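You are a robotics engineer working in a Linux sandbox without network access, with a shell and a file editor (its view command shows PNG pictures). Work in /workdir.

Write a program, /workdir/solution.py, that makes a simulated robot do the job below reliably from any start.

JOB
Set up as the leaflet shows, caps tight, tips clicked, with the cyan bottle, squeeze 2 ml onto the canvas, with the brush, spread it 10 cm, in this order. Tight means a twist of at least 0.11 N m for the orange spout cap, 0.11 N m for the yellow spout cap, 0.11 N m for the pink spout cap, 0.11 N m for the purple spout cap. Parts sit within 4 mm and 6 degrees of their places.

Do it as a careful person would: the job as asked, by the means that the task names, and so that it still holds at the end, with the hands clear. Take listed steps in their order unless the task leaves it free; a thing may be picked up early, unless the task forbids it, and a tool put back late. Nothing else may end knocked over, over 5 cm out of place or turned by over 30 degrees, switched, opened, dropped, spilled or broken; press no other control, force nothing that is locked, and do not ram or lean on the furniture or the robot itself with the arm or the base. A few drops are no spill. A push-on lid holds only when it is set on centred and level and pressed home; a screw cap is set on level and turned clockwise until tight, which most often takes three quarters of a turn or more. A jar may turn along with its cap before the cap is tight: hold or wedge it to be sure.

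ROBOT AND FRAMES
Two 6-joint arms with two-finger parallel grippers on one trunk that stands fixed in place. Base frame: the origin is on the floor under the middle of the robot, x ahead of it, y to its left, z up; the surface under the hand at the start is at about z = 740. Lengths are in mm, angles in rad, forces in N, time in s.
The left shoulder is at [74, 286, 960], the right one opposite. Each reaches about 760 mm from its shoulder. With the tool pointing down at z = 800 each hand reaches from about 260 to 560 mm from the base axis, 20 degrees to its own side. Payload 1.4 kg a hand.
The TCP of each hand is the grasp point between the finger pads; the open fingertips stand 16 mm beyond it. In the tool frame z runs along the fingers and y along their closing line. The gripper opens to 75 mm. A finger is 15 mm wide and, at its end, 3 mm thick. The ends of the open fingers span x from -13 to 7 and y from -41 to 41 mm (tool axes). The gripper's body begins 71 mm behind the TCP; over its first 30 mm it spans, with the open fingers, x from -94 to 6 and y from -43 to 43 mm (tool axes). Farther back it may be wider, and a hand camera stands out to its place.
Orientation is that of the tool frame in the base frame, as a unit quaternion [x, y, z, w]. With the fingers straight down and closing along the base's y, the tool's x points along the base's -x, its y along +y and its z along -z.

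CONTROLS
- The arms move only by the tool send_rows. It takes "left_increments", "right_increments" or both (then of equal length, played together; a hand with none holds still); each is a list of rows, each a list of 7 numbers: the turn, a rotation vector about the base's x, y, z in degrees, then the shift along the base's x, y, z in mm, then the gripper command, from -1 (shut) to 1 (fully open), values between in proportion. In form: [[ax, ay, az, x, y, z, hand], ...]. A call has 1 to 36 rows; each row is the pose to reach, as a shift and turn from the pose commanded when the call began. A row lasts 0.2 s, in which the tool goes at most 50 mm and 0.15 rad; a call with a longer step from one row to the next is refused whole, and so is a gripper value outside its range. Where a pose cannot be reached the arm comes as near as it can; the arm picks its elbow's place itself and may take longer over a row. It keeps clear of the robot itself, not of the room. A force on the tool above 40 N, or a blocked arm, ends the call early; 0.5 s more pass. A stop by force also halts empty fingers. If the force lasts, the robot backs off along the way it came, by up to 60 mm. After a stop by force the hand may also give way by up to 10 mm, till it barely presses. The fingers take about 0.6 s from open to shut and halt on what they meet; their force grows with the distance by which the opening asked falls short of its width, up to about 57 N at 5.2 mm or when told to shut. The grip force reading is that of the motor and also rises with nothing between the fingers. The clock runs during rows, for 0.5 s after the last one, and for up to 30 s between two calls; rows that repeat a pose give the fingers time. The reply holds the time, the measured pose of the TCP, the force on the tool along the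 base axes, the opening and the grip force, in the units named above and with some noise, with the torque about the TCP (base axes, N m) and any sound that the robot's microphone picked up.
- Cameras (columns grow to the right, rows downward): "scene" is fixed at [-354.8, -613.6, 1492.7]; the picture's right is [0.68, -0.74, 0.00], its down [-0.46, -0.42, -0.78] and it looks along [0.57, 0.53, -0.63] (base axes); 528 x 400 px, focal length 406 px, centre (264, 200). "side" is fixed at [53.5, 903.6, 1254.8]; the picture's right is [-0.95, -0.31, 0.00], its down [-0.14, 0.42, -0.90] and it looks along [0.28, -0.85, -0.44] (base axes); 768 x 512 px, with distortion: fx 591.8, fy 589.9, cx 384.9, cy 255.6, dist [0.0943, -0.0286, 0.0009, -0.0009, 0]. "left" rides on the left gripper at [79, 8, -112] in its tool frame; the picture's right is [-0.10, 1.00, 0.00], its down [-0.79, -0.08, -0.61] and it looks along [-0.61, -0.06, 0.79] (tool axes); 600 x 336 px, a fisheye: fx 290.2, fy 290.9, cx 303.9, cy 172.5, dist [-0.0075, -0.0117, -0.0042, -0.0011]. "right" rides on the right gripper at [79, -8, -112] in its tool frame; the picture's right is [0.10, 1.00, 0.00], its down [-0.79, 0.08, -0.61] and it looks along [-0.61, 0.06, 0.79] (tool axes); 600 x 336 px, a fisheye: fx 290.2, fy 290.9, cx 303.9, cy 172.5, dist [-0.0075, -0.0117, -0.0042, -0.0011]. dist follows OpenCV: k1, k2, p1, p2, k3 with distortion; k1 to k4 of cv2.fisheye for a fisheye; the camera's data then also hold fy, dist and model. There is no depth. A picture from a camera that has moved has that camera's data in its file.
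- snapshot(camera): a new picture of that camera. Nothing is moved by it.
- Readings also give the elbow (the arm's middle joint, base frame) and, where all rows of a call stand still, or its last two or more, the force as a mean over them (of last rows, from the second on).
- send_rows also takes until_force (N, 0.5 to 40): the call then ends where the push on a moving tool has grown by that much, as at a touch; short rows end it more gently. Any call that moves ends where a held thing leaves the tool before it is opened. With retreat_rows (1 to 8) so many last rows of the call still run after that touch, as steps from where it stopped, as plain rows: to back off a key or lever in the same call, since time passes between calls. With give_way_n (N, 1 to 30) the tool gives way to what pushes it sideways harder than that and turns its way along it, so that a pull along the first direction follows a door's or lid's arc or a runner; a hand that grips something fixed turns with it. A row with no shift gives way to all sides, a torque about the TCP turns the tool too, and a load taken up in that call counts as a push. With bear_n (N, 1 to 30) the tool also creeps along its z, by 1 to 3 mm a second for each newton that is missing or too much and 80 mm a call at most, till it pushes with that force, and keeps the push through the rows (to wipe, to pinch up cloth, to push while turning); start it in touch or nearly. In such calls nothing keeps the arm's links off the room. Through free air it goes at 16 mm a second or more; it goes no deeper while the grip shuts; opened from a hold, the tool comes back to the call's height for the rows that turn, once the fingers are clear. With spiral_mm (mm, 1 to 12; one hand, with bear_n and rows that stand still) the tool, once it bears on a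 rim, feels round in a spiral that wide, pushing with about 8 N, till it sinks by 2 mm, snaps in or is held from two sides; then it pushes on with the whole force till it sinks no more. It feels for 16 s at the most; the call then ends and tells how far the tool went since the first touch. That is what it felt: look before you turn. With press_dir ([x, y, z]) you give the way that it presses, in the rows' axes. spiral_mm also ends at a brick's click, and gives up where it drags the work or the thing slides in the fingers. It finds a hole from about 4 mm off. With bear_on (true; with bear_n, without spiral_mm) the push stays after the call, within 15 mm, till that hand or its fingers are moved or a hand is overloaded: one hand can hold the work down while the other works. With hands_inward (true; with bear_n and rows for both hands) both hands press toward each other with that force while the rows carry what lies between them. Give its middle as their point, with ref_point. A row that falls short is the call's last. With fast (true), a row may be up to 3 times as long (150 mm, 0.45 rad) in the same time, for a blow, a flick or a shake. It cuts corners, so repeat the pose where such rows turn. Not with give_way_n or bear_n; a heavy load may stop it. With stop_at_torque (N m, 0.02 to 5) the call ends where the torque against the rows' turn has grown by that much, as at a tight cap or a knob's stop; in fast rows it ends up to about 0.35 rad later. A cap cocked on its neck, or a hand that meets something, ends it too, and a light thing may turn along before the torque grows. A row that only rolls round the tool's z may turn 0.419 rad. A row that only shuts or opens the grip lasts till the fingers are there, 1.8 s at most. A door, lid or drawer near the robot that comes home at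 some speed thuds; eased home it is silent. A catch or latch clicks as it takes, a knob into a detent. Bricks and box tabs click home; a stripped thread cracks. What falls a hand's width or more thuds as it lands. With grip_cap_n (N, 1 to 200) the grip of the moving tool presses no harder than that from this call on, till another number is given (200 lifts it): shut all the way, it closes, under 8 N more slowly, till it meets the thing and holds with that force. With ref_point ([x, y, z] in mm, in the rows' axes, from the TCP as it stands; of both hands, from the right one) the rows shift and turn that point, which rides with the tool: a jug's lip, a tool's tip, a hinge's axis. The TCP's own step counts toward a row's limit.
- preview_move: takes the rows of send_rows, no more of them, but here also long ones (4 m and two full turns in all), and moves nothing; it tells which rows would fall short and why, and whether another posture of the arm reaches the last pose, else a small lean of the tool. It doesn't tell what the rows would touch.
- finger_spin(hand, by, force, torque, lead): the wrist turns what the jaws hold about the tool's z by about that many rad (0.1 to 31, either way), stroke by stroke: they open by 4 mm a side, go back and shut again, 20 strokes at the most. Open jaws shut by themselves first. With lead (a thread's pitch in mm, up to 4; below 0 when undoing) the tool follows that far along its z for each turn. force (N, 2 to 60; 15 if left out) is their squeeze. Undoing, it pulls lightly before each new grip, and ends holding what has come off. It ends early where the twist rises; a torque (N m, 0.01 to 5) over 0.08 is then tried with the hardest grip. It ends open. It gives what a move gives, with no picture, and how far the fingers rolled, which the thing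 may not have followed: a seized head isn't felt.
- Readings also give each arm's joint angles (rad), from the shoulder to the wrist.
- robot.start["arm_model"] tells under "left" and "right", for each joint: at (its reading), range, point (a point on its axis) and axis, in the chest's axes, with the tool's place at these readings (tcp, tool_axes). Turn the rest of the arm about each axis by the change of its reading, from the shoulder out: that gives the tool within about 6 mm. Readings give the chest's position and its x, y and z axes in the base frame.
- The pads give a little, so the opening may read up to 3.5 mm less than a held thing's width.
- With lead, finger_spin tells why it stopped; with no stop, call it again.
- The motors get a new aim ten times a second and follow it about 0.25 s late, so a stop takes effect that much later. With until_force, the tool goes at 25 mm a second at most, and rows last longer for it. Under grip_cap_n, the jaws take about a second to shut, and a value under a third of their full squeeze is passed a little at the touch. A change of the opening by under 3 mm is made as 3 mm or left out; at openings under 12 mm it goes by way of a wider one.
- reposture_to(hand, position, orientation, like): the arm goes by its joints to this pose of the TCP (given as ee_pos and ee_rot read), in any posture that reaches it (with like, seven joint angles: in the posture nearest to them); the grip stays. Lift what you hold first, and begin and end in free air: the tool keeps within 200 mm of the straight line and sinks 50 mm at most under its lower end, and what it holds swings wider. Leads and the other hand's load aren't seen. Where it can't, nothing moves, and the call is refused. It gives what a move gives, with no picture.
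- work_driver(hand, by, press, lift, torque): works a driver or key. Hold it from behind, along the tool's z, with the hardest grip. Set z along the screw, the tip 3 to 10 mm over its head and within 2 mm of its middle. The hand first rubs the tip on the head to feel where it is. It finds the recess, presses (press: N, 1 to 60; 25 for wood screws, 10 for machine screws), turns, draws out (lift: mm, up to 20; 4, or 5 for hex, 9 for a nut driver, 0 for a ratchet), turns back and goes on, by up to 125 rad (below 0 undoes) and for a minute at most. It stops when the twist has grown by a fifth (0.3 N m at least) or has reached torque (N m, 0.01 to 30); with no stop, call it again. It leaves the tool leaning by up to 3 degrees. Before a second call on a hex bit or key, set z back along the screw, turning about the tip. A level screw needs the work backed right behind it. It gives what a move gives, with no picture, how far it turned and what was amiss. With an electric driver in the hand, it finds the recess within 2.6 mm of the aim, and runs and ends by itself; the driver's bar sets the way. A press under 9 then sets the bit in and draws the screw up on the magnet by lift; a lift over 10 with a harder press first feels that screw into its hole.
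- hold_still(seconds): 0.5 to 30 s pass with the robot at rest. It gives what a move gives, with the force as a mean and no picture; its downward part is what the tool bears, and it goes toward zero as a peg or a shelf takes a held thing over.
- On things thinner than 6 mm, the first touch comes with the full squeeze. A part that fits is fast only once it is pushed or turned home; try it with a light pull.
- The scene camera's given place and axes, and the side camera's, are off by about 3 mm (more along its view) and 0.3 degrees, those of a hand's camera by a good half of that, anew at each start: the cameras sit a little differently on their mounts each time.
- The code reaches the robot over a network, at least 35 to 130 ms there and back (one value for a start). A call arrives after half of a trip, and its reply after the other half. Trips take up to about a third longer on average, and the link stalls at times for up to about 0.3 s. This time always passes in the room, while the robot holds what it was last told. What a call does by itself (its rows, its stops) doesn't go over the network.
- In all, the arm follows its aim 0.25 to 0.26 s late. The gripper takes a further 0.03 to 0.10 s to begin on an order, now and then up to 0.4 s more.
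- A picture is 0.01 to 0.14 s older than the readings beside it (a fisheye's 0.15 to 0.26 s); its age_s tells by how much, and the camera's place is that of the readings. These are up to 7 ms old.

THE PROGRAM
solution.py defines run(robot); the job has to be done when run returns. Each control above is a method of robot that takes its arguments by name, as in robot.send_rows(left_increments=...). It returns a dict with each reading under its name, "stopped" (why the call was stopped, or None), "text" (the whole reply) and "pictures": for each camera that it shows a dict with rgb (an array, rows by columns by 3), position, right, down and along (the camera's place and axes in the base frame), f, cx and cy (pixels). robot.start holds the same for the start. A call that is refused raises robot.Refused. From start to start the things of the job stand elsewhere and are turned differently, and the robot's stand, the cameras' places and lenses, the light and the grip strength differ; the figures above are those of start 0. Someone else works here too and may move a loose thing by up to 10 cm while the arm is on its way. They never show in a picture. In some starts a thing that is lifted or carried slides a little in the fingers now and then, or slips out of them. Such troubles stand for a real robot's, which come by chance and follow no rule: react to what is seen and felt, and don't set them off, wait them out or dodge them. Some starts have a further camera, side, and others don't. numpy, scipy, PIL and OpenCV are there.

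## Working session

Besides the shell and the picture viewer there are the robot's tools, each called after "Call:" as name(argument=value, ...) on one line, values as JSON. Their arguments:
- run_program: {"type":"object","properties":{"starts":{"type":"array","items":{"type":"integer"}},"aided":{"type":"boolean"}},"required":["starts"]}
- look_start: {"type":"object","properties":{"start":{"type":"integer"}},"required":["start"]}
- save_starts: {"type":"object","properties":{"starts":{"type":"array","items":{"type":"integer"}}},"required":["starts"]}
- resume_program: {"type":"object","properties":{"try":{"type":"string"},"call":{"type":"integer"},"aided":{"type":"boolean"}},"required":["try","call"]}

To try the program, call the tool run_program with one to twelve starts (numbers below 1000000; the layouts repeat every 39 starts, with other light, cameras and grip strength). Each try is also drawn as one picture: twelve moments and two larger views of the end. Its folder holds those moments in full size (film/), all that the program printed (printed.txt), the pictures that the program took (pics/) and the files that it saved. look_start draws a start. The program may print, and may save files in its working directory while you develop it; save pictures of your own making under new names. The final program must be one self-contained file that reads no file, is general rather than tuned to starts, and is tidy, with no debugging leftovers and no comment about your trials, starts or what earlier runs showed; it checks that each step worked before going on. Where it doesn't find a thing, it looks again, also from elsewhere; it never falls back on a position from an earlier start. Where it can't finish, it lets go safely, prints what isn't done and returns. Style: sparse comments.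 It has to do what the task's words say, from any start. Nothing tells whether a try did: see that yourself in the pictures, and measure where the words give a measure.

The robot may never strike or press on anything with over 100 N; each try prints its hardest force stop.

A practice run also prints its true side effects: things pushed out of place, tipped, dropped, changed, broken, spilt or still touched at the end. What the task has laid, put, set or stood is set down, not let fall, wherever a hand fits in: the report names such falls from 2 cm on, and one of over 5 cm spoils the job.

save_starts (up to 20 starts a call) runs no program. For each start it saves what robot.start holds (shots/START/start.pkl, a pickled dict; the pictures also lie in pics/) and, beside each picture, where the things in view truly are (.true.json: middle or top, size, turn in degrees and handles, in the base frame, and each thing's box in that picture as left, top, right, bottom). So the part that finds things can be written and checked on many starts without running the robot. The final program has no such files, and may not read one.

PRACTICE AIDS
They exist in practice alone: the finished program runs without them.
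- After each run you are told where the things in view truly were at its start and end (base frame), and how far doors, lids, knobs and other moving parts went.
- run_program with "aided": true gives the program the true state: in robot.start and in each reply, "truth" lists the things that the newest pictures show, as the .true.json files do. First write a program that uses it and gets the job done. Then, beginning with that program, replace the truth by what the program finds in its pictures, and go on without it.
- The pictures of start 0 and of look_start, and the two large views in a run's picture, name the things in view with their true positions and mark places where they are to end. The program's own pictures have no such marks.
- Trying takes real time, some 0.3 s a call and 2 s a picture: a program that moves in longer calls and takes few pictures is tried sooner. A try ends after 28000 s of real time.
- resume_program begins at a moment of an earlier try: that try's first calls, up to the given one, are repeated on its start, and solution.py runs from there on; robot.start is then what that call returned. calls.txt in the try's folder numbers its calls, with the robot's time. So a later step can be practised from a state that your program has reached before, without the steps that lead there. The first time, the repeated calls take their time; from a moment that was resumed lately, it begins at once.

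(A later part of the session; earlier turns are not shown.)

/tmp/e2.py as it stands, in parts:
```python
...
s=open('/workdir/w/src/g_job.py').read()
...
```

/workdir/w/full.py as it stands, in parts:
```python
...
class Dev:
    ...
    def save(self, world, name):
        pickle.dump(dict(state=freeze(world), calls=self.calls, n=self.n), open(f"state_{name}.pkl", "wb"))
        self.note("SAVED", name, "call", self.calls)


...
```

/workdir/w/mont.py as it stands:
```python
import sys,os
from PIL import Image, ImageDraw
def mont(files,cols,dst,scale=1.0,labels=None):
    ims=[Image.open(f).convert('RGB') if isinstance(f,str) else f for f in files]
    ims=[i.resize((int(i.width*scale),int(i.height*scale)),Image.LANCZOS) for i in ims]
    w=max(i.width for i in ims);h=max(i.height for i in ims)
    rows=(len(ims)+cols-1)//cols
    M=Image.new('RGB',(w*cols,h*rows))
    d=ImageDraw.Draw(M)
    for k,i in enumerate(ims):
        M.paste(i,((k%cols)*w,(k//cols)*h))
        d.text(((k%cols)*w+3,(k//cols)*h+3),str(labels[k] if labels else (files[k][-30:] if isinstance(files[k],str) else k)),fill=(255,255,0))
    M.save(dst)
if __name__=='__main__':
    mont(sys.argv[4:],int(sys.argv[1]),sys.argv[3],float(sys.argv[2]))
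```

Call:
run_program(starts=[133,129,117,157,159,161,163,165,167,169,171,173])

```text
start 133: the program ran to its end; ended at 1676 s after 692 calls; force stops 0; side effects: none; picture: runs/045_start133/film.png
truly, at the start (base frame, mm): stool riser middle [290.0, 304.0, 770.0], turned -69.0 degrees; stool riser middle [282.0, 228.0, 770.0], turned 123.0 degrees; stool riser middle [307.0, 425.0, 770.0], turned -116.0 degrees; stool riser middle [326.0, 560.0, 770.0], turned -13.0 degrees; canvas middle [510.0, 435.0, 799.0], turned -90.0 degrees; short orange bottle middle [410.0, -331.0, 795.0], turned 28.0 degrees; short yellow bottle middle [618.0, -369.0, 795.0], turned 142.0 degrees; short pink bottle middle [282.0, -329.0, 795.0], turned -41.0 degrees; short purple bottle middle [368.0, -251.0, 795.0], turned 177.0 degrees; small drip cup middle [435.0, -205.0, 770.0], turned 7.0 degrees; orange spout cap middle [280.0, -97.0, 760.0], turned -176.0 degrees; orange spout tip middle [485.0, -141.0, 749.0], turned 165.0 degrees; yellow spout cap middle [300.0, -242.0, 760.0], turned -137.0 degrees; yellow spout tip middle [455.0, -138.0, 749.0], turned -86.0 degrees; pink spout cap middle [397.0, -138.0, 760.0], turned -47.0 degrees; pink spout tip middle [289.0, -139.0, 749.0], turned -135.0 degrees
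truly, at the end (base frame, mm): stool riser middle [386.0, 205.0, 784.0], turned -90.0 degrees; stool riser middle [387.0, -5.0, 784.0], turned -180.0 degrees; stool riser middle [469.0, 205.0, 784.0], turned 180.0 degrees; stool riser middle [469.0, -5.0, 784.0], turned -90.0 degrees; canvas middle [428.0, 101.0, 823.0], turned -90.0 degrees; short orange bottle middle [558.0, 237.0, 809.0], turned -104.0 degrees; short yellow bottle middle [558.0, 167.0, 809.0], turned 42.0 degrees; short pink bottle middle [557.0, 100.0, 809.0], turned -177.0 degrees; short purple bottle middle [558.0, 33.0, 809.0], turned 13.0 degrees; small drip cup middle [558.0, -37.0, 784.0], turned 26.0 degrees; orange spout cap middle [558.0, 237.0, 871.0], turned 75.0 degrees; orange spout tip middle [558.0, 237.0, 891.0], turned -174.0 degrees; yellow spout cap middle [558.0, 167.0, 871.0], turned 98.0 degrees; yellow spout tip middle [558.0, 167.0, 891.0], turned -66.0 degrees; pink spout cap middle [557.0, 100.0, 871.0], turned 167.0 degrees; pink spout tip middle [557.0, 100.0, 891.0], turned -84.0 degrees
Done: about 2.2 ml of paint, spread by 11.4 cm.

start 129: the program ran to its end; ended at 1576 s after 630 calls; force stops 0; side effects: none; picture: runs/045_start129/film.png
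truly, at the start (base frame, mm): stool riser middle [508.0, 576.0, 770.0], turned 81.0 degrees; stool riser middle [423.0, 316.0, 770.0], turned -101.0 degrees; stool riser middle [354.0, 406.0, 770.0], turned -152.0 degrees; stool riser middle [331.0, 327.0, 770.0], turned -45.0 degrees; canvas middle [560.0, 385.0, 799.0], turned -90.0 degrees; short orange bottle middle [328.0, -452.0, 795.0], turned -174.0 degrees; short yellow bottle middle [635.0, -348.0, 795.0], turned 130.0 degrees; short pink bottle middle [322.0, -294.0, 795.0], turned -99.0 degrees; short purple bottle middle [470.0, -408.0, 795.0], turned 163.0 degrees; small drip cup middle [665.0, -489.0, 770.0], turned -66.0 degrees; orange spout cap middle [407.0, -440.0, 760.0], turned -8.0 degrees; orange spout tip middle [513.0, -160.0, 749.0], turned 52.0 degrees; yellow spout cap middle [332.0, -165.0, 760.0], turned -45.0 degrees; yellow spout tip middle [370.0, 43.0, 749.0], turned 56.0 degrees; pink spout cap middle [318.0, -98.0, 760.0], turned -67.0 degrees; pink spout tip middle [664.0, -254.0, 749.0], turned 1.0 degrees
truly, at the end (base frame, mm): stool riser middle [436.0, 156.0, 784.0], turned 90.0 degrees; stool riser middle [521.0, -56.0, 784.0], turned -90.0 degrees; stool riser middle [520.0, 154.0, 784.0], turned -180.0 degrees; stool riser middle [436.0, -56.0, 784.0], turned -90.0 degrees; canvas middle [478.0, 51.0, 823.0], turned -91.0 degrees; short orange bottle middle [608.0, 186.0, 809.0], turned 131.0 degrees; short yellow bottle middle [608.0, 117.0, 809.0], turned 15.0 degrees; short pink bottle middle [608.0, 51.0, 809.0], turned 134.0 degrees; short purple bottle middle [607.0, -17.0, 809.0], turned 19.0 degrees; small drip cup middle [608.0, -86.0, 784.0], turned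 -15.0 degrees; orange spout cap middle [608.0, 186.0, 871.0], turned -58.0 degrees; orange spout tip middle [608.0, 186.0, 891.0], turned 62.0 degrees; yellow spout cap middle [608.0, 117.0, 871.0], turned -170.0 degrees; yellow spout tip middle [608.0, 117.0, 891.0], turned 37.0 degrees; pink spout cap middle [608.0, 51.0, 871.0], turned 167.0 degrees; pink spout tip middle [608.0, 51.0, 891.0], turned 2.0 degrees
Done: about 2.6 ml of paint, spread by 11.6 cm.

start 117: the program ran to its end; ended at 1449 s after 594 calls; force stops 0; side effects: none; picture: runs/045_start117/film.png
truly, at the start (base frame, mm): stool riser middle [231.0, 431.0, 770.0], turned -58.0 degrees; stool riser middle [282.0, 268.0, 770.0], turned -108.0 degrees; stool riser middle [311.0, 349.0, 770.0], turned 72.0 degrees; stool riser middle [321.0, 455.0, 770.0], turned 154.0 degrees; canvas middle [460.0, 335.0, 799.0], turned -90.0 degrees; short orange bottle middle [313.0, -545.0, 795.0], turned -40.0 degrees; short yellow bottle middle [398.0, -519.0, 795.0], turned -51.0 degrees; short pink bottle middle [431.0, -245.0, 795.0], turned 34.0 degrees; short purple bottle middle [326.0, -455.0, 795.0], turned -96.0 degrees; small drip cup middle [424.0, -338.0, 770.0], turned 16.0 degrees; orange spout cap middle [219.0, -121.0, 760.0], turned 81.0 degrees; orange spout tip middle [492.0, -219.0, 749.0], turned 100.0 degrees; yellow spout cap middle [542.0, -370.0, 760.0], turned 168.0 degrees; yellow spout tip middle [536.0, -257.0, 749.0], turned 67.0 degrees; pink spout cap middle [241.0, -281.0, 760.0], turned 160.0 degrees; pink spout tip middle [220.0, -212.0, 749.0], turned -64.0 degrees
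truly, at the end (base frame, mm): stool riser middle [336.0, 105.0, 784.0], turned -90.0 degrees; stool riser middle [421.0, -104.0, 784.0], turned -180.0 degrees; stool riser middle [419.0, 105.0, 784.0], turned 90.0 degrees; stool riser middle [336.0, -106.0, 784.0], turned 0.0 degrees; canvas middle [379.0, -2.0, 823.0], turned -88.0 degrees; short orange bottle middle [507.0, 136.0, 809.0], turned -125.0 degrees; short yellow bottle middle [508.0, 69.0, 809.0], turned -162.0 degrees; short pink bottle middle [509.0, -1.0, 809.0], turned -112.0 degrees; short purple bottle middle [509.0, -68.0, 809.0], turned 140.0 degrees; small drip cup middle [507.0, -136.0, 784.0], turned 86.0 degrees; orange spout cap middle [507.0, 136.0, 871.0], turned -176.0 degrees; orange spout tip middle [507.0, 136.0, 891.0], turned 140.0 degrees; yellow spout cap middle [508.0, 69.0, 871.0], turned 18.0 degrees; yellow spout tip middle [508.0, 69.0, 891.0], turned 117.0 degrees; pink spout cap middle [509.0, -1.0, 871.0], turned 51.0 degrees; pink spout tip middle [509.0, -1.0, 891.0], turned 6.0 degrees
Done: about 2.2 ml of paint, spread by 11.2 cm.

start 157: the program ran to its end; ended at 1652 s after 688 calls; force stops 0; side effects: none; picture: runs/045_start157/film.png
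truly, at the start (base frame, mm): stool riser middle [427.0, 491.0, 770.0], turned -129.0 degrees; stool riser middle [424.0, 570.0, 770.0], turned 57.0 degrees; stool riser middle [367.0, 272.0, 770.0], turned 168.0 degrees; stool riser middle [440.0, 320.0, 770.0], turned 60.0 degrees; canvas middle [560.0, 385.0, 799.0], turned -90.0 degrees; short orange bottle middle [548.0, -437.0, 795.0], turned -68.0 degrees; short yellow bottle middle [400.0, -487.0, 795.0], turned -136.0 degrees; short pink bottle middle [364.0, -237.0, 795.0], turned -160.0 degrees; short purple bottle middle [344.0, -370.0, 795.0], turned -87.0 degrees; small drip cup middle [323.0, -457.0, 770.0], turned 76.0 degrees; orange spout cap middle [346.0, -111.0, 760.0], turned -173.0 degrees; orange spout tip middle [419.0, -281.0, 749.0], turned 124.0 degrees; yellow spout cap middle [399.0, -161.0, 760.0], turned 172.0 degrees; yellow spout tip middle [659.0, -169.0, 749.0], turned 133.0 degrees; pink spout cap middle [503.0, -207.0, 760.0], turned 29.0 degrees; pink spout tip middle [625.0, -245.0, 749.0], turned -27.0 degrees
truly, at the end (base frame, mm): stool riser middle [521.0, -55.0, 784.0], turned -180.0 degrees; stool riser middle [437.0, -55.0, 784.0], turned 0.0 degrees; stool riser middle [520.0, 156.0, 784.0], turned -180.0 degrees; stool riser middle [435.0, 155.0, 784.0], turned 90.0 degrees; canvas middle [478.0, 50.0, 823.0], turned -90.0 degrees; short orange bottle middle [609.0, 186.0, 809.0], turned -159.0 degrees; short yellow bottle middle [609.0, 118.0, 809.0], turned 118.0 degrees; short pink bottle middle [607.0, 50.0, 809.0], turned 77.0 degrees; short purple bottle middle [607.0, -18.0, 809.0], turned 159.0 degrees; small drip cup middle [607.0, -86.0, 784.0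], turned 167.0 degrees; orange spout cap middle [609.0, 186.0, 871.0], turned 69.0 degrees; orange spout tip middle [609.0, 186.0, 891.0], turned 175.0 degrees; yellow spout cap middle [609.0, 118.0, 871.0], turned 56.0 degrees; yellow spout tip middle [609.0, 118.0, 891.0], turned -177.0 degrees; pink spout cap middle [607.0, 50.0, 871.0], turned -123.0 degrees; pink spout tip middle [607.0, 50.0, 891.0], turned 3.0 degrees
Done: about 2.2 ml of paint, spread by 11.1 cm.

start 159: the program ran to its end; ended at 1747 s after 691 calls; force stops 0; side effects: none; picture: runs/045_start159/film.png
truly, at the start (base frame, mm): stool riser middle [510.0, 563.0, 770.0], turned -86.0 degrees; stool riser middle [425.0, 348.0, 770.0], turned -174.0 degrees; stool riser middle [340.0, 416.0, 770.0], turned 134.0 degrees; stool riser middle [341.0, 239.0, 770.0], turned 38.0 degrees; canvas middle [560.0, 385.0, 799.0], turned -90.0 degrees; short orange bottle middle [382.0, -184.0, 795.0], turned 40.0 degrees; short yellow bottle middle [442.0, -255.0, 795.0], turned -96.0 degrees; short pink bottle middle [442.0, -469.0, 795.0], turned -1.0 degrees; short purple bottle middle [368.0, -313.0, 795.0], turned 124.0 degrees; small drip cup middle [520.0, -390.0, 770.0], turned 28.0 degrees; orange spout cap middle [656.0, -289.0, 760.0], turned 148.0 degrees; orange spout tip middle [534.0, -226.0, 749.0], turned -61.0 degrees; yellow spout cap middle [369.0, -474.0, 760.0], turned 24.0 degrees; yellow spout tip middle [584.0, -339.0, 749.0], turned -135.0 degrees; pink spout cap middle [740.0, -107.0, 760.0], turned -134.0 degrees; pink spout tip middle [546.0, -193.0, 749.0], turned -105.0 degrees
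truly, at the end (base frame, mm): stool riser middle [437.0, 155.0, 784.0], turned -90.0 degrees; stool riser middle [521.0, -55.0, 784.0], turned 180.0 degrees; stool riser middle [521.0, 154.0, 784.0], turned 90.0 degrees; stool riser middle [437.0, -54.0, 784.0], turned 90.0 degrees; canvas middle [476.0, 49.0, 823.0], turned -89.0 degrees; short orange bottle middle [607.0, 186.0, 809.0], turned -87.0 degrees; short yellow bottle middle [607.0, 118.0, 809.0], turned 112.0 degrees; short pink bottle middle [607.0, 49.0, 809.0], turned -126.0 degrees; short purple bottle middle [607.0, -17.0, 809.0], turned -40.0 degrees; small drip cup middle [608.0, -86.0, 784.0], turned 49.0 degrees; orange spout cap middle [607.0, 186.0, 871.0], turned 82.0 degrees; orange spout tip middle [607.0, 186.0, 891.0], turned 39.0 degrees; yellow spout cap middle [607.0, 118.0, 871.0], turned -42.0 degrees; yellow spout tip middle [607.0, 118.0, 891.0], turned -54.0 degrees; pink spout cap middle [607.0, 49.0, 871.0], turned 90.0 degrees; pink spout tip middle [607.0, 49.0, 891.0], turned -86.0 degrees
Done: about 2.4 ml of paint, spread by 11.1 cm.

start 161: the program ran to its end; ended at 1636 s after 655 calls; force stops 0; side effects: none; picture: runs/045_start161/film.png
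truly, at the start (base frame, mm): stool riser middle [476.0, 309.0, 770.0], turned 33.0 degrees; stool riser middle [392.0, 319.0, 770.0], turned -122.0 degrees; stool riser middle [454.0, 513.0, 770.0], turned 76.0 degrees; stool riser middle [380.0, 208.0, 770.0], turned 132.0 degrees; canvas middle [610.0, 385.0, 799.0], turned -90.0 degrees; short orange bottle middle [481.0, -351.0, 795.0], turned -93.0 degrees; short yellow bottle middle [570.0, -443.0, 795.0], turned -49.0 degrees; short pink bottle middle [424.0, -277.0, 795.0], turned -119.0 degrees; short purple bottle middle [440.0, -451.0, 795.0], turned 4.0 degrees; small drip cup middle [677.0, -185.0, 770.0], turned 124.0 degrees; orange spout cap middle [436.0, -164.0, 760.0], turned 10.0 degrees; orange spout tip middle [655.0, -391.0, 749.0], turned -26.0 degrees; yellow spout cap middle [354.0, -252.0, 760.0], turned -28.0 degrees; yellow spout tip middle [575.0, -155.0, 749.0], turned 88.0 degrees; pink spout cap middle [622.0, -260.0, 760.0], turned -40.0 degrees; pink spout tip middle [357.0, -160.0, 749.0], turned -14.0 degrees
truly, at the end (base frame, mm): stool riser middle [487.0, -54.0, 784.0], turned 0.0 degrees; stool riser middle [571.0, 155.0, 784.0], turned -90.0 degrees; stool riser middle [487.0, 155.0, 784.0], turned 90.0 degrees; stool riser middle [571.0, -55.0, 784.0], turned 90.0 degrees; canvas middle [528.0, 50.0, 823.0], turned -90.0 degrees; short orange bottle middle [657.0, 187.0, 809.0], turned 164.0 degrees; short yellow bottle middle [659.0, 118.0, 809.0], turned -163.0 degrees; short pink bottle middle [658.0, 50.0, 809.0], turned 114.0 degrees; short purple bottle middle [657.0, -18.0, 809.0], turned -131.0 degrees; small drip cup middle [658.0, -87.0, 784.0], turned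 134.0 degrees; orange spout cap middle [657.0, 187.0, 871.0], turned -105.0 degrees; orange spout tip middle [657.0, 187.0, 891.0], turned 23.0 degrees; yellow spout cap middle [659.0, 118.0, 871.0], turned -165.0 degrees; yellow spout tip middle [659.0, 118.0, 891.0], turned 118.0 degrees; pink spout cap middle [658.0, 50.0, 871.0], turned -149.0 degrees; pink spout tip middle [658.0, 50.0, 891.0], turned 26.0 degrees
Done: about 2.3 ml of paint, spread by 11.4 cm.

start 163: the program ran to its end; ended at 1524 s after 621 calls; force stops 0; side effects: none; picture: runs/045_start163/film.png
truly, at the start (base frame, mm): stool riser middle [409.0, 340.0, 770.0], turned 84.0 degrees; stool riser middle [432.0, 484.0, 770.0], turned 64.0 degrees; stool riser middle [346.0, 443.0, 770.0], turned 74.0 degrees; stool riser middle [447.0, 248.0, 770.0], turned 112.0 degrees; canvas middle [560.0, 335.0, 799.0], turned -90.0 degrees; short orange bottle middle [524.0, -233.0, 795.0], turned 111.0 degrees; short yellow bottle middle [414.0, -224.0, 795.0], turned -78.0 degrees; short pink bottle middle [346.0, -299.0, 795.0], turned -59.0 degrees; short purple bottle middle [325.0, -218.0, 795.0], turned -67.0 degrees; small drip cup middle [382.0, -529.0, 770.0], turned 74.0 degrees; orange spout cap middle [621.0, -463.0, 760.0], turned 12.0 degrees; orange spout tip middle [405.0, -428.0, 749.0], turned -105.0 degrees; yellow spout cap middle [535.0, -422.0, 760.0], turned -76.0 degrees; yellow spout tip middle [615.0, -364.0, 749.0], turned 39.0 degrees; pink spout cap middle [331.0, -126.0, 760.0], turned 115.0 degrees; pink spout tip middle [367.0, -465.0, 749.0], turned 103.0 degrees
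truly, at the end (base frame, mm): stool riser middle [520.0, 104.0, 784.0], turned 90.0 degrees; stool riser middle [437.0, -106.0, 784.0], turned 0.0 degrees; stool riser middle [436.0, 104.0, 784.0], turned 89.0 degrees; stool riser middle [521.0, -106.0, 784.0], turned 90.0 degrees; canvas middle [478.0, 0.0, 823.0], turned -91.0 degrees; short orange bottle middle [607.0, 136.0, 809.0], turned -60.0 degrees; short yellow bottle middle [607.0, 69.0, 809.0], turned 146.0 degrees; short pink bottle middle [608.0, 0.0, 809.0], turned 117.0 degrees; short purple bottle middle [607.0, -68.0, 809.0], turned 86.0 degrees; small drip cup middle [607.0, -135.0, 784.0], turned 155.0 degrees; orange spout cap middle [607.0, 136.0, 871.0], turned -70.0 degrees; orange spout tip middle [607.0, 136.0, 891.0], turned -13.0 degrees; yellow spout cap middle [607.0, 69.0, 871.0], turned 157.0 degrees; yellow spout tip middle [607.0, 69.0, 891.0], turned 80.0 degrees; pink spout cap middle [608.0, 0.0, 871.0], turned -7.0 degrees; pink spout tip middle [608.0, 0.0, 891.0], turned 164.0 degrees
Done: about 2.6 ml of paint, spread by 11.2 cm.

start 165: the program ran to its end; ended at 1540 s after 624 calls; force stops 0; side effects: none; picture: runs/045_start165/film.png
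truly, at the start (base frame, mm): stool riser middle [348.0, 472.0, 770.0], turned -111.0 degrees; stool riser middle [424.0, 330.0, 770.0], turned 83.0 degrees; stool riser middle [438.0, 235.0, 770.0], turned 38.0 degrees; stool riser middle [336.0, 328.0, 770.0], turned 10.0 degrees; canvas middle [560.0, 335.0, 799.0], turned -90.0 degrees; short orange bottle middle [532.0, -226.0, 795.0], turned 21.0 degrees; short yellow bottle middle [401.0, -308.0, 795.0], turned -90.0 degrees; short pink bottle middle [419.0, -502.0, 795.0], turned 1.0 degrees; short purple bottle middle [364.0, -409.0, 795.0], turned -120.0 degrees; small drip cup middle [493.0, -428.0, 770.0], turned -23.0 degrees; orange spout cap middle [668.0, -477.0, 760.0], turned -3.0 degrees; orange spout tip middle [512.0, -307.0, 749.0], turned -64.0 degrees; yellow spout cap middle [326.0, -275.0, 760.0], turned 81.0 degrees; yellow spout tip middle [646.0, -256.0, 749.0], turned -164.0 degrees; pink spout cap middle [303.0, -165.0, 760.0], turned -64.0 degrees; pink spout tip middle [566.0, -291.0, 749.0], turned -25.0 degrees
truly, at the end (base frame, mm): stool riser middle [437.0, -104.0, 784.0], turned 180.0 degrees; stool riser middle [521.0, 106.0, 784.0], turned 90.0 degrees; stool riser middle [521.0, -104.0, 784.0], turned 0.0 degrees; stool riser middle [436.0, 105.0, 784.0], turned -1.0 degrees; canvas middle [477.0, 1.0, 823.0], turned -89.0 degrees; short orange bottle middle [608.0, 136.0, 809.0], turned -158.0 degrees; short yellow bottle middle [609.0, 67.0, 809.0], turned 129.0 degrees; short pink bottle middle [608.0, 1.0, 809.0], turned -123.0 degrees; short purple bottle middle [608.0, -67.0, 809.0], turned 90.0 degrees; small drip cup middle [607.0, -136.0, 784.0], turned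 48.0 degrees; orange spout cap middle [608.0, 136.0, 871.0], turned -97.0 degrees; orange spout tip middle [608.0, 136.0, 891.0], turned -33.0 degrees; yellow spout cap middle [609.0, 67.0, 871.0], turned -65.0 degrees; yellow spout tip middle [609.0, 67.0, 891.0], turned -133.0 degrees; pink spout cap middle [608.0, 1.0, 871.0], turned 166.0 degrees; pink spout tip middle [608.0, 1.0, 891.0], turned 15.0 degrees
Done: about 2.5 ml of paint, spread by 11.1 cm.

start 167: the program ran to its end; ended at 1482 s after 607 calls; force stops 0; side effects: none; picture: runs/045_start167/film.png
truly, at the start (base frame, mm): stool riser middle [337.0, 549.0, 770.0], turned 134.0 degrees; stool riser middle [384.0, 443.0, 770.0], turned 138.0 degrees; stool riser middle [273.0, 440.0, 770.0], turned -74.0 degrees; stool riser middle [383.0, 324.0, 770.0], turned 86.0 degrees; canvas middle [510.0, 385.0, 799.0], turned -90.0 degrees; short orange bottle middle [265.0, -364.0, 795.0], turned 161.0 degrees; short yellow bottle middle [434.0, -235.0, 795.0], turned 21.0 degrees; short pink bottle middle [314.0, -255.0, 795.0], turned 125.0 degrees; short purple bottle middle [633.0, -291.0, 795.0], turned -129.0 degrees; small drip cup middle [465.0, -375.0, 770.0], turned -90.0 degrees; orange spout cap middle [590.0, -396.0, 760.0], turned 169.0 degrees; orange spout tip middle [397.0, -437.0, 749.0], turned 97.0 degrees; yellow spout cap middle [403.0, -311.0, 760.0], turned 34.0 degrees; yellow spout tip middle [404.0, -174.0, 749.0], turned -111.0 degrees; pink spout cap middle [482.0, -506.0, 760.0], turned -42.0 degrees; pink spout tip middle [601.0, -171.0, 749.0], turned -20.0 degrees
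truly, at the end (base frame, mm): stool riser middle [471.0, -55.0, 784.0], turned 90.0 degrees; stool riser middle [387.0, -55.0, 784.0], turned 90.0 degrees; stool riser middle [387.0, 155.0, 784.0], turned -90.0 degrees; stool riser middle [471.0, 156.0, 784.0], turned 91.0 degrees; canvas middle [427.0, 50.0, 823.0], turned -88.0 degrees; short orange bottle middle [559.0, 186.0, 809.0], turned 30.0 degrees; short yellow bottle middle [559.0, 117.0, 809.0], turned -111.0 degrees; short pink bottle middle [558.0, 50.0, 809.0], turned -3.0 degrees; short purple bottle middle [559.0, -18.0, 809.0], turned 78.0 degrees; small drip cup middle [558.0, -85.0, 784.0], turned -10.0 degrees; orange spout cap middle [559.0, 186.0, 871.0], turned 111.0 degrees; orange spout tip middle [559.0, 186.0, 891.0], turned -143.0 degrees; yellow spout cap middle [559.0, 117.0, 871.0], turned -49.0 degrees; yellow spout tip middle [559.0, 117.0, 891.0], turned -82.0 degrees; pink spout cap middle [558.0, 50.0, 871.0], turned -146.0 degrees; pink spout tip middle [558.0, 50.0, 891.0], turned 0.0 degrees
Done: about 2.3 ml of paint, spread by 11.1 cm.

start 169: the program ran to its end; ended at 1427 s after 590 calls; force stops 0; side effects: none; picture: runs/045_start169/film.png
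truly, at the start (base frame, mm): stool riser middle [302.0, 311.0, 770.0], turned 124.0 degrees; stool riser middle [407.0, 270.0, 770.0], turned -93.0 degrees; stool riser middle [335.0, 395.0, 770.0], turned 115.0 degrees; stool riser middle [330.0, 216.0, 770.0], turned -82.0 degrees; canvas middle [510.0, 335.0, 799.0], turned -90.0 degrees; short orange bottle middle [324.0, -399.0, 795.0], turned 18.0 degrees; short yellow bottle middle [481.0, -394.0, 795.0], turned 91.0 degrees; short pink bottle middle [679.0, -204.0, 795.0], turned 170.0 degrees; short purple bottle middle [331.0, -247.0, 795.0], turned -89.0 degrees; small drip cup middle [528.0, -243.0, 770.0], turned -176.0 degrees; orange spout cap middle [259.0, -231.0, 760.0], turned 91.0 degrees; orange spout tip middle [392.0, -439.0, 749.0], turned 27.0 degrees; yellow spout cap middle [327.0, -319.0, 760.0], turned -79.0 degrees; yellow spout tip middle [402.0, -388.0, 749.0], turned -49.0 degrees; pink spout cap middle [628.0, -484.0, 760.0], turned 137.0 degrees; pink spout tip middle [631.0, -423.0, 749.0], turned 23.0 degrees
truly, at the end (base frame, mm): stool riser middle [386.0, 104.0, 784.0], turned 90.0 degrees; stool riser middle [387.0, -106.0, 784.0], turned -90.0 degrees; stool riser middle [471.0, 106.0, 784.0], turned 90.0 degrees; stool riser middle [471.0, -105.0, 784.0], turned -180.0 degrees; canvas middle [427.0, 1.0, 823.0], turned -88.0 degrees; short orange bottle middle [559.0, 137.0, 809.0], turned -58.0 degrees; short yellow bottle middle [558.0, 68.0, 809.0], turned -53.0 degrees; short pink bottle middle [557.0, 0.0, 809.0], turned 10.0 degrees; short purple bottle middle [558.0, -67.0, 809.0], turned 104.0 degrees; small drip cup middle [558.0, -135.0, 784.0], turned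 -126.0 degrees; orange spout cap middle [559.0, 137.0, 871.0], turned -36.0 degrees; orange spout tip middle [559.0, 137.0, 891.0], turned 107.0 degrees; yellow spout cap middle [558.0, 68.0, 871.0], turned -166.0 degrees; yellow spout tip middle [558.0, 68.0, 891.0], turned 10.0 degrees; pink spout cap middle [557.0, 0.0, 871.0], turned 12.0 degrees; pink spout tip middle [557.0, 0.0, 891.0], turned 64.0 degrees
Done: about 2.5 ml of paint, spread by 11.1 cm.

start 171: the program ran to its end; ended at 1483 s after 646 calls; force stops 0; side effects: none; picture: runs/045_start171/film.png
truly, at the start (base frame, mm): stool riser middle [209.0, 389.0, 770.0], turned -6.0 degrees; stool riser middle [238.0, 208.0, 770.0], turned -7.0 degrees; stool riser middle [334.0, 445.0, 770.0], turned -161.0 degrees; stool riser middle [272.0, 308.0, 770.0], turned -130.0 degrees; canvas middle [460.0, 385.0, 799.0], turned -90.0 degrees; short orange bottle middle [397.0, -456.0, 795.0], turned 112.0 degrees; short yellow bottle middle [412.0, -296.0, 795.0], turned -33.0 degrees; short pink bottle middle [543.0, -348.0, 795.0], turned -117.0 degrees; short purple bottle middle [508.0, -432.0, 795.0], turned 78.0 degrees; small drip cup middle [306.0, -206.0, 770.0], turned -5.0 degrees; orange spout cap middle [583.0, -265.0, 760.0], turned -41.0 degrees; orange spout tip middle [256.0, -90.0, 749.0], turned 94.0 degrees; yellow spout cap middle [331.0, -318.0, 760.0], turned 87.0 degrees; yellow spout tip middle [496.0, -188.0, 749.0], turned -22.0 degrees; pink spout cap middle [240.0, -192.0, 760.0], turned 118.0 degrees; pink spout tip middle [236.0, -319.0, 749.0], turned 4.0 degrees
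truly, at the end (base frame, mm): stool riser middle [336.0, 155.0, 784.0], turned 0.0 degrees; stool riser middle [420.0, 156.0, 784.0], turned 0.0 degrees; stool riser middle [421.0, -54.0, 784.0], turned 180.0 degrees; stool riser middle [337.0, -55.0, 784.0], turned -89.0 degrees; canvas middle [378.0, 51.0, 823.0], turned -90.0 degrees; short orange bottle middle [507.0, 187.0, 809.0], turned 57.0 degrees; short yellow bottle middle [507.0, 119.0, 809.0], turned 167.0 degrees; short pink bottle middle [509.0, 50.0, 809.0], turned 104.0 degrees; short purple bottle middle [508.0, -17.0, 809.0], turned -50.0 degrees; small drip cup middle [507.0, -86.0, 784.0], turned 15.0 degrees; orange spout cap middle [507.0, 187.0, 871.0], turned -168.0 degrees; orange spout tip middle [507.0, 187.0, 890.0], turned 144.0 degrees; yellow spout cap middle [507.0, 119.0, 871.0], turned -96.0 degrees; yellow spout tip middle [507.0, 119.0, 891.0], turned -2.0 degrees; pink spout cap middle [509.0, 50.0, 871.0], turned -22.0 degrees; pink spout tip middle [509.0, 50.0, 891.0], turned 75.0 degrees
Done: about 2.6 ml of paint, spread by 12.3 cm.

start 173: the program ran to its end; ended at 1785 s after 715 calls; force stops 0; side effects: none; picture: runs/045_start173/film.png
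truly, at the start (base frame, mm): stool riser middle [430.0, 224.0, 770.0], turned -100.0 degrees; stool riser middle [487.0, 371.0, 770.0], turned 101.0 degrees; stool riser middle [437.0, 513.0, 770.0], turned -63.0 degrees; stool riser middle [401.0, 288.0, 770.0], turned -89.0 degrees; canvas middle [610.0, 335.0, 799.0], turned -90.0 degrees; short orange bottle middle [552.0, -476.0, 795.0], turned 1.0 degrees; short yellow bottle middle [465.0, -321.0, 795.0], turned -107.0 degrees; short pink bottle middle [351.0, -341.0, 795.0], turned 146.0 degrees; short purple bottle middle [394.0, -155.0, 795.0], turned -89.0 degrees; small drip cup middle [555.0, -397.0, 770.0], turned -21.0 degrees; orange spout cap middle [725.0, -389.0, 760.0], turned 49.0 degrees; orange spout tip middle [647.0, -207.0, 749.0], turned 53.0 degrees; yellow spout cap middle [523.0, -226.0, 760.0], turned 99.0 degrees; yellow spout tip middle [663.0, -340.0, 749.0], turned -175.0 degrees; pink spout cap middle [691.0, -295.0, 760.0], turned -114.0 degrees; pink spout tip middle [702.0, -240.0, 749.0], turned 54.0 degrees
truly, at the end (base frame, mm): stool riser middle [571.0, -105.0, 784.0], turned 180.0 degrees; stool riser middle [487.0, -104.0, 784.0], turned 90.0 degrees; stool riser middle [571.0, 105.0, 784.0], turned -90.0 degrees; stool riser middle [487.0, 106.0, 784.0], turned -90.0 degrees; canvas middle [531.0, 2.0, 823.0], turned -90.0 degrees; short orange bottle middle [659.0, 136.0, 809.0], turned -99.0 degrees; short yellow bottle middle [658.0, 69.0, 809.0], turned 149.0 degrees; short pink bottle middle [657.0, 0.0, 809.0], turned -36.0 degrees; short purple bottle middle [657.0, -67.0, 809.0], turned 89.0 degrees; small drip cup middle [659.0, -136.0, 784.0],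 turned 48.0 degrees; orange spout cap middle [659.0, 136.0, 871.0], turned -35.0 degrees; orange spout tip middle [659.0, 136.0, 891.0], turned 102.0 degrees; yellow spout cap middle [658.0, 69.0, 871.0], turned -5.0 degrees; yellow spout tip middle [658.0, 69.0, 891.0], turned -105.0 degrees; pink spout cap middle [657.0, 0.0, 871.0], turned 100.0 degrees; pink spout tip middle [657.0, 0.0, 891.0], turned 83.0 degrees
Done: about 2.6 ml of paint, spread by 11.3 cm.
```

```bash
cd /workdir/runs; ls 045_start133/film | tr '\n' ' '; L=""; for s in 133 129 117 157 159 161 163 165 167 169 171 173; do f=$(ls 045_start$s/pics/*.png | sort | tail -1); echo $f; python - <<E
from PIL import Image, ImageDraw
im=Image.open("$f").convert('RGB').rotate(180); ImageDraw.Draw(im).text((4,14),"$s",fill=(255,255,0)); im.save('/tmp/e$s.png')
E
L="$L /tmp/e$s.png"; done; python /workdir/w/mont.py 3 1 /tmp/a.png $L; for s in 133 129 117 157 159 161 163 165 167 169 171 173; do echo $s $(grep -c -i "left the tool" 045_start$s/calls.txt) $(grep -c -i "thud" 045_start$s/calls.txt) $(grep -c -i "snap\b" 045_start$s/calls.txt); done; head -5 045_start133/calls.txt | cut -c1-200
```

```text
00_0s.png 01_39s.png 02_121s.png 03_172s.png 04_281s.png 05_391s.png 06_602s.png 07_835s.png 08_1040s.png 09_1217s.png 10_1506s.png 11_1676s.png 045_start133/pics/751_left.png
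045_start129/pics/686_left.png
045_start117/pics/648_left.png
045_start157/pics/745_left.png
045_start159/pics/751_left.png
045_start161/pics/713_left.png
045_start163/pics/677_left.png
045_start165/pics/680_right.png
045_start167/pics/661_left.png
045_start169/pics/645_right.png
045_start171/pics/702_left.png
045_start173/pics/774_left.png
133 0 0 0
129 0 0 0
117 0 0 0
157 0 0 0
159 0 0 0
161 0 0 0
163 0 0 0
165 0 0 0
167 0 0 0
169 0 0 0
171 0 0 0
173 0 0 0
1 4.3 s send_rows
2 6.5 s send_rows
3 10.3 s send_rows
4 10.4 s snapshot
5 13.0 s send_rows
```

View /tmp/a.png

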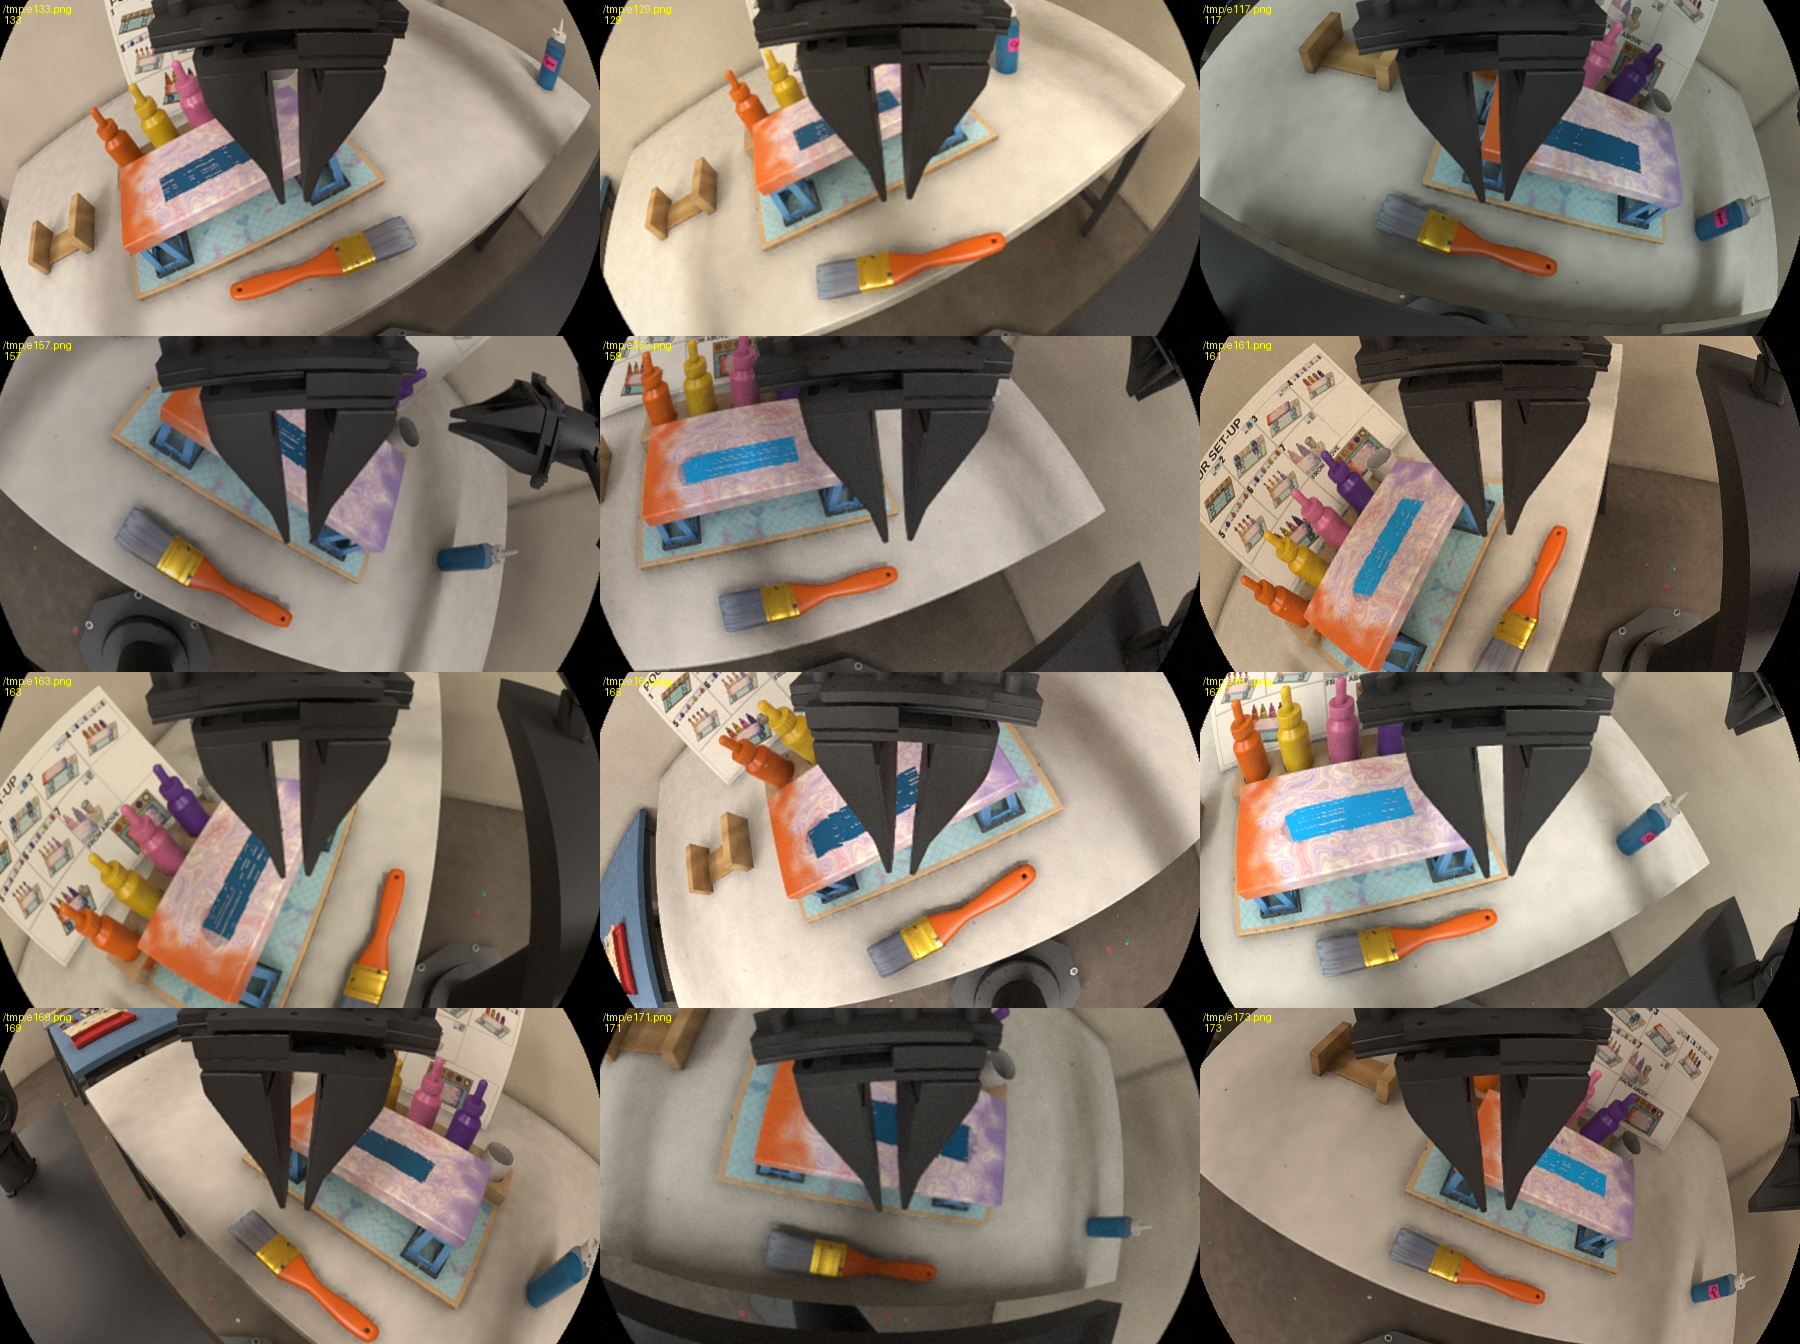

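```bash
cd /workdir/runs; L=""; for s in 133 129 117 157 159 161 163 165 167 169 171 173; do f=$(ls 045_start$s/film/11_*.png); python - <<E
from PIL import Image, ImageDraw
im=Image.open("$f").convert('RGB'); print(im.size,end=' '); im.save('/tmp/f$s.png')
E
L="$L /tmp/f$s.png"; done; python /workdir/w/mont.py 3 1 /tmp/a.png $L; L=""; for s in 133 129 117 157 159 161 163 165 167 169 171 173; do f=$(ls 045_start$s/pics/*.png | sort | tail -2 | head -1); python - <<E
from PIL import Image, ImageDraw
im=Image.open("$f").convert('RGB').rotate(180); im.save('/tmp/g$s.png')
E
L="$L /tmp/g$s.png"; done; python /workdir/w/mont.py 3 1 /tmp/b.png $L
```

```text
(640, 400) (640, 400) (640, 400) (640, 400) (640, 400) (640, 400) (640, 400) (640, 400) (640, 400) (640, 400) (640, 400) (640, 400) 
```

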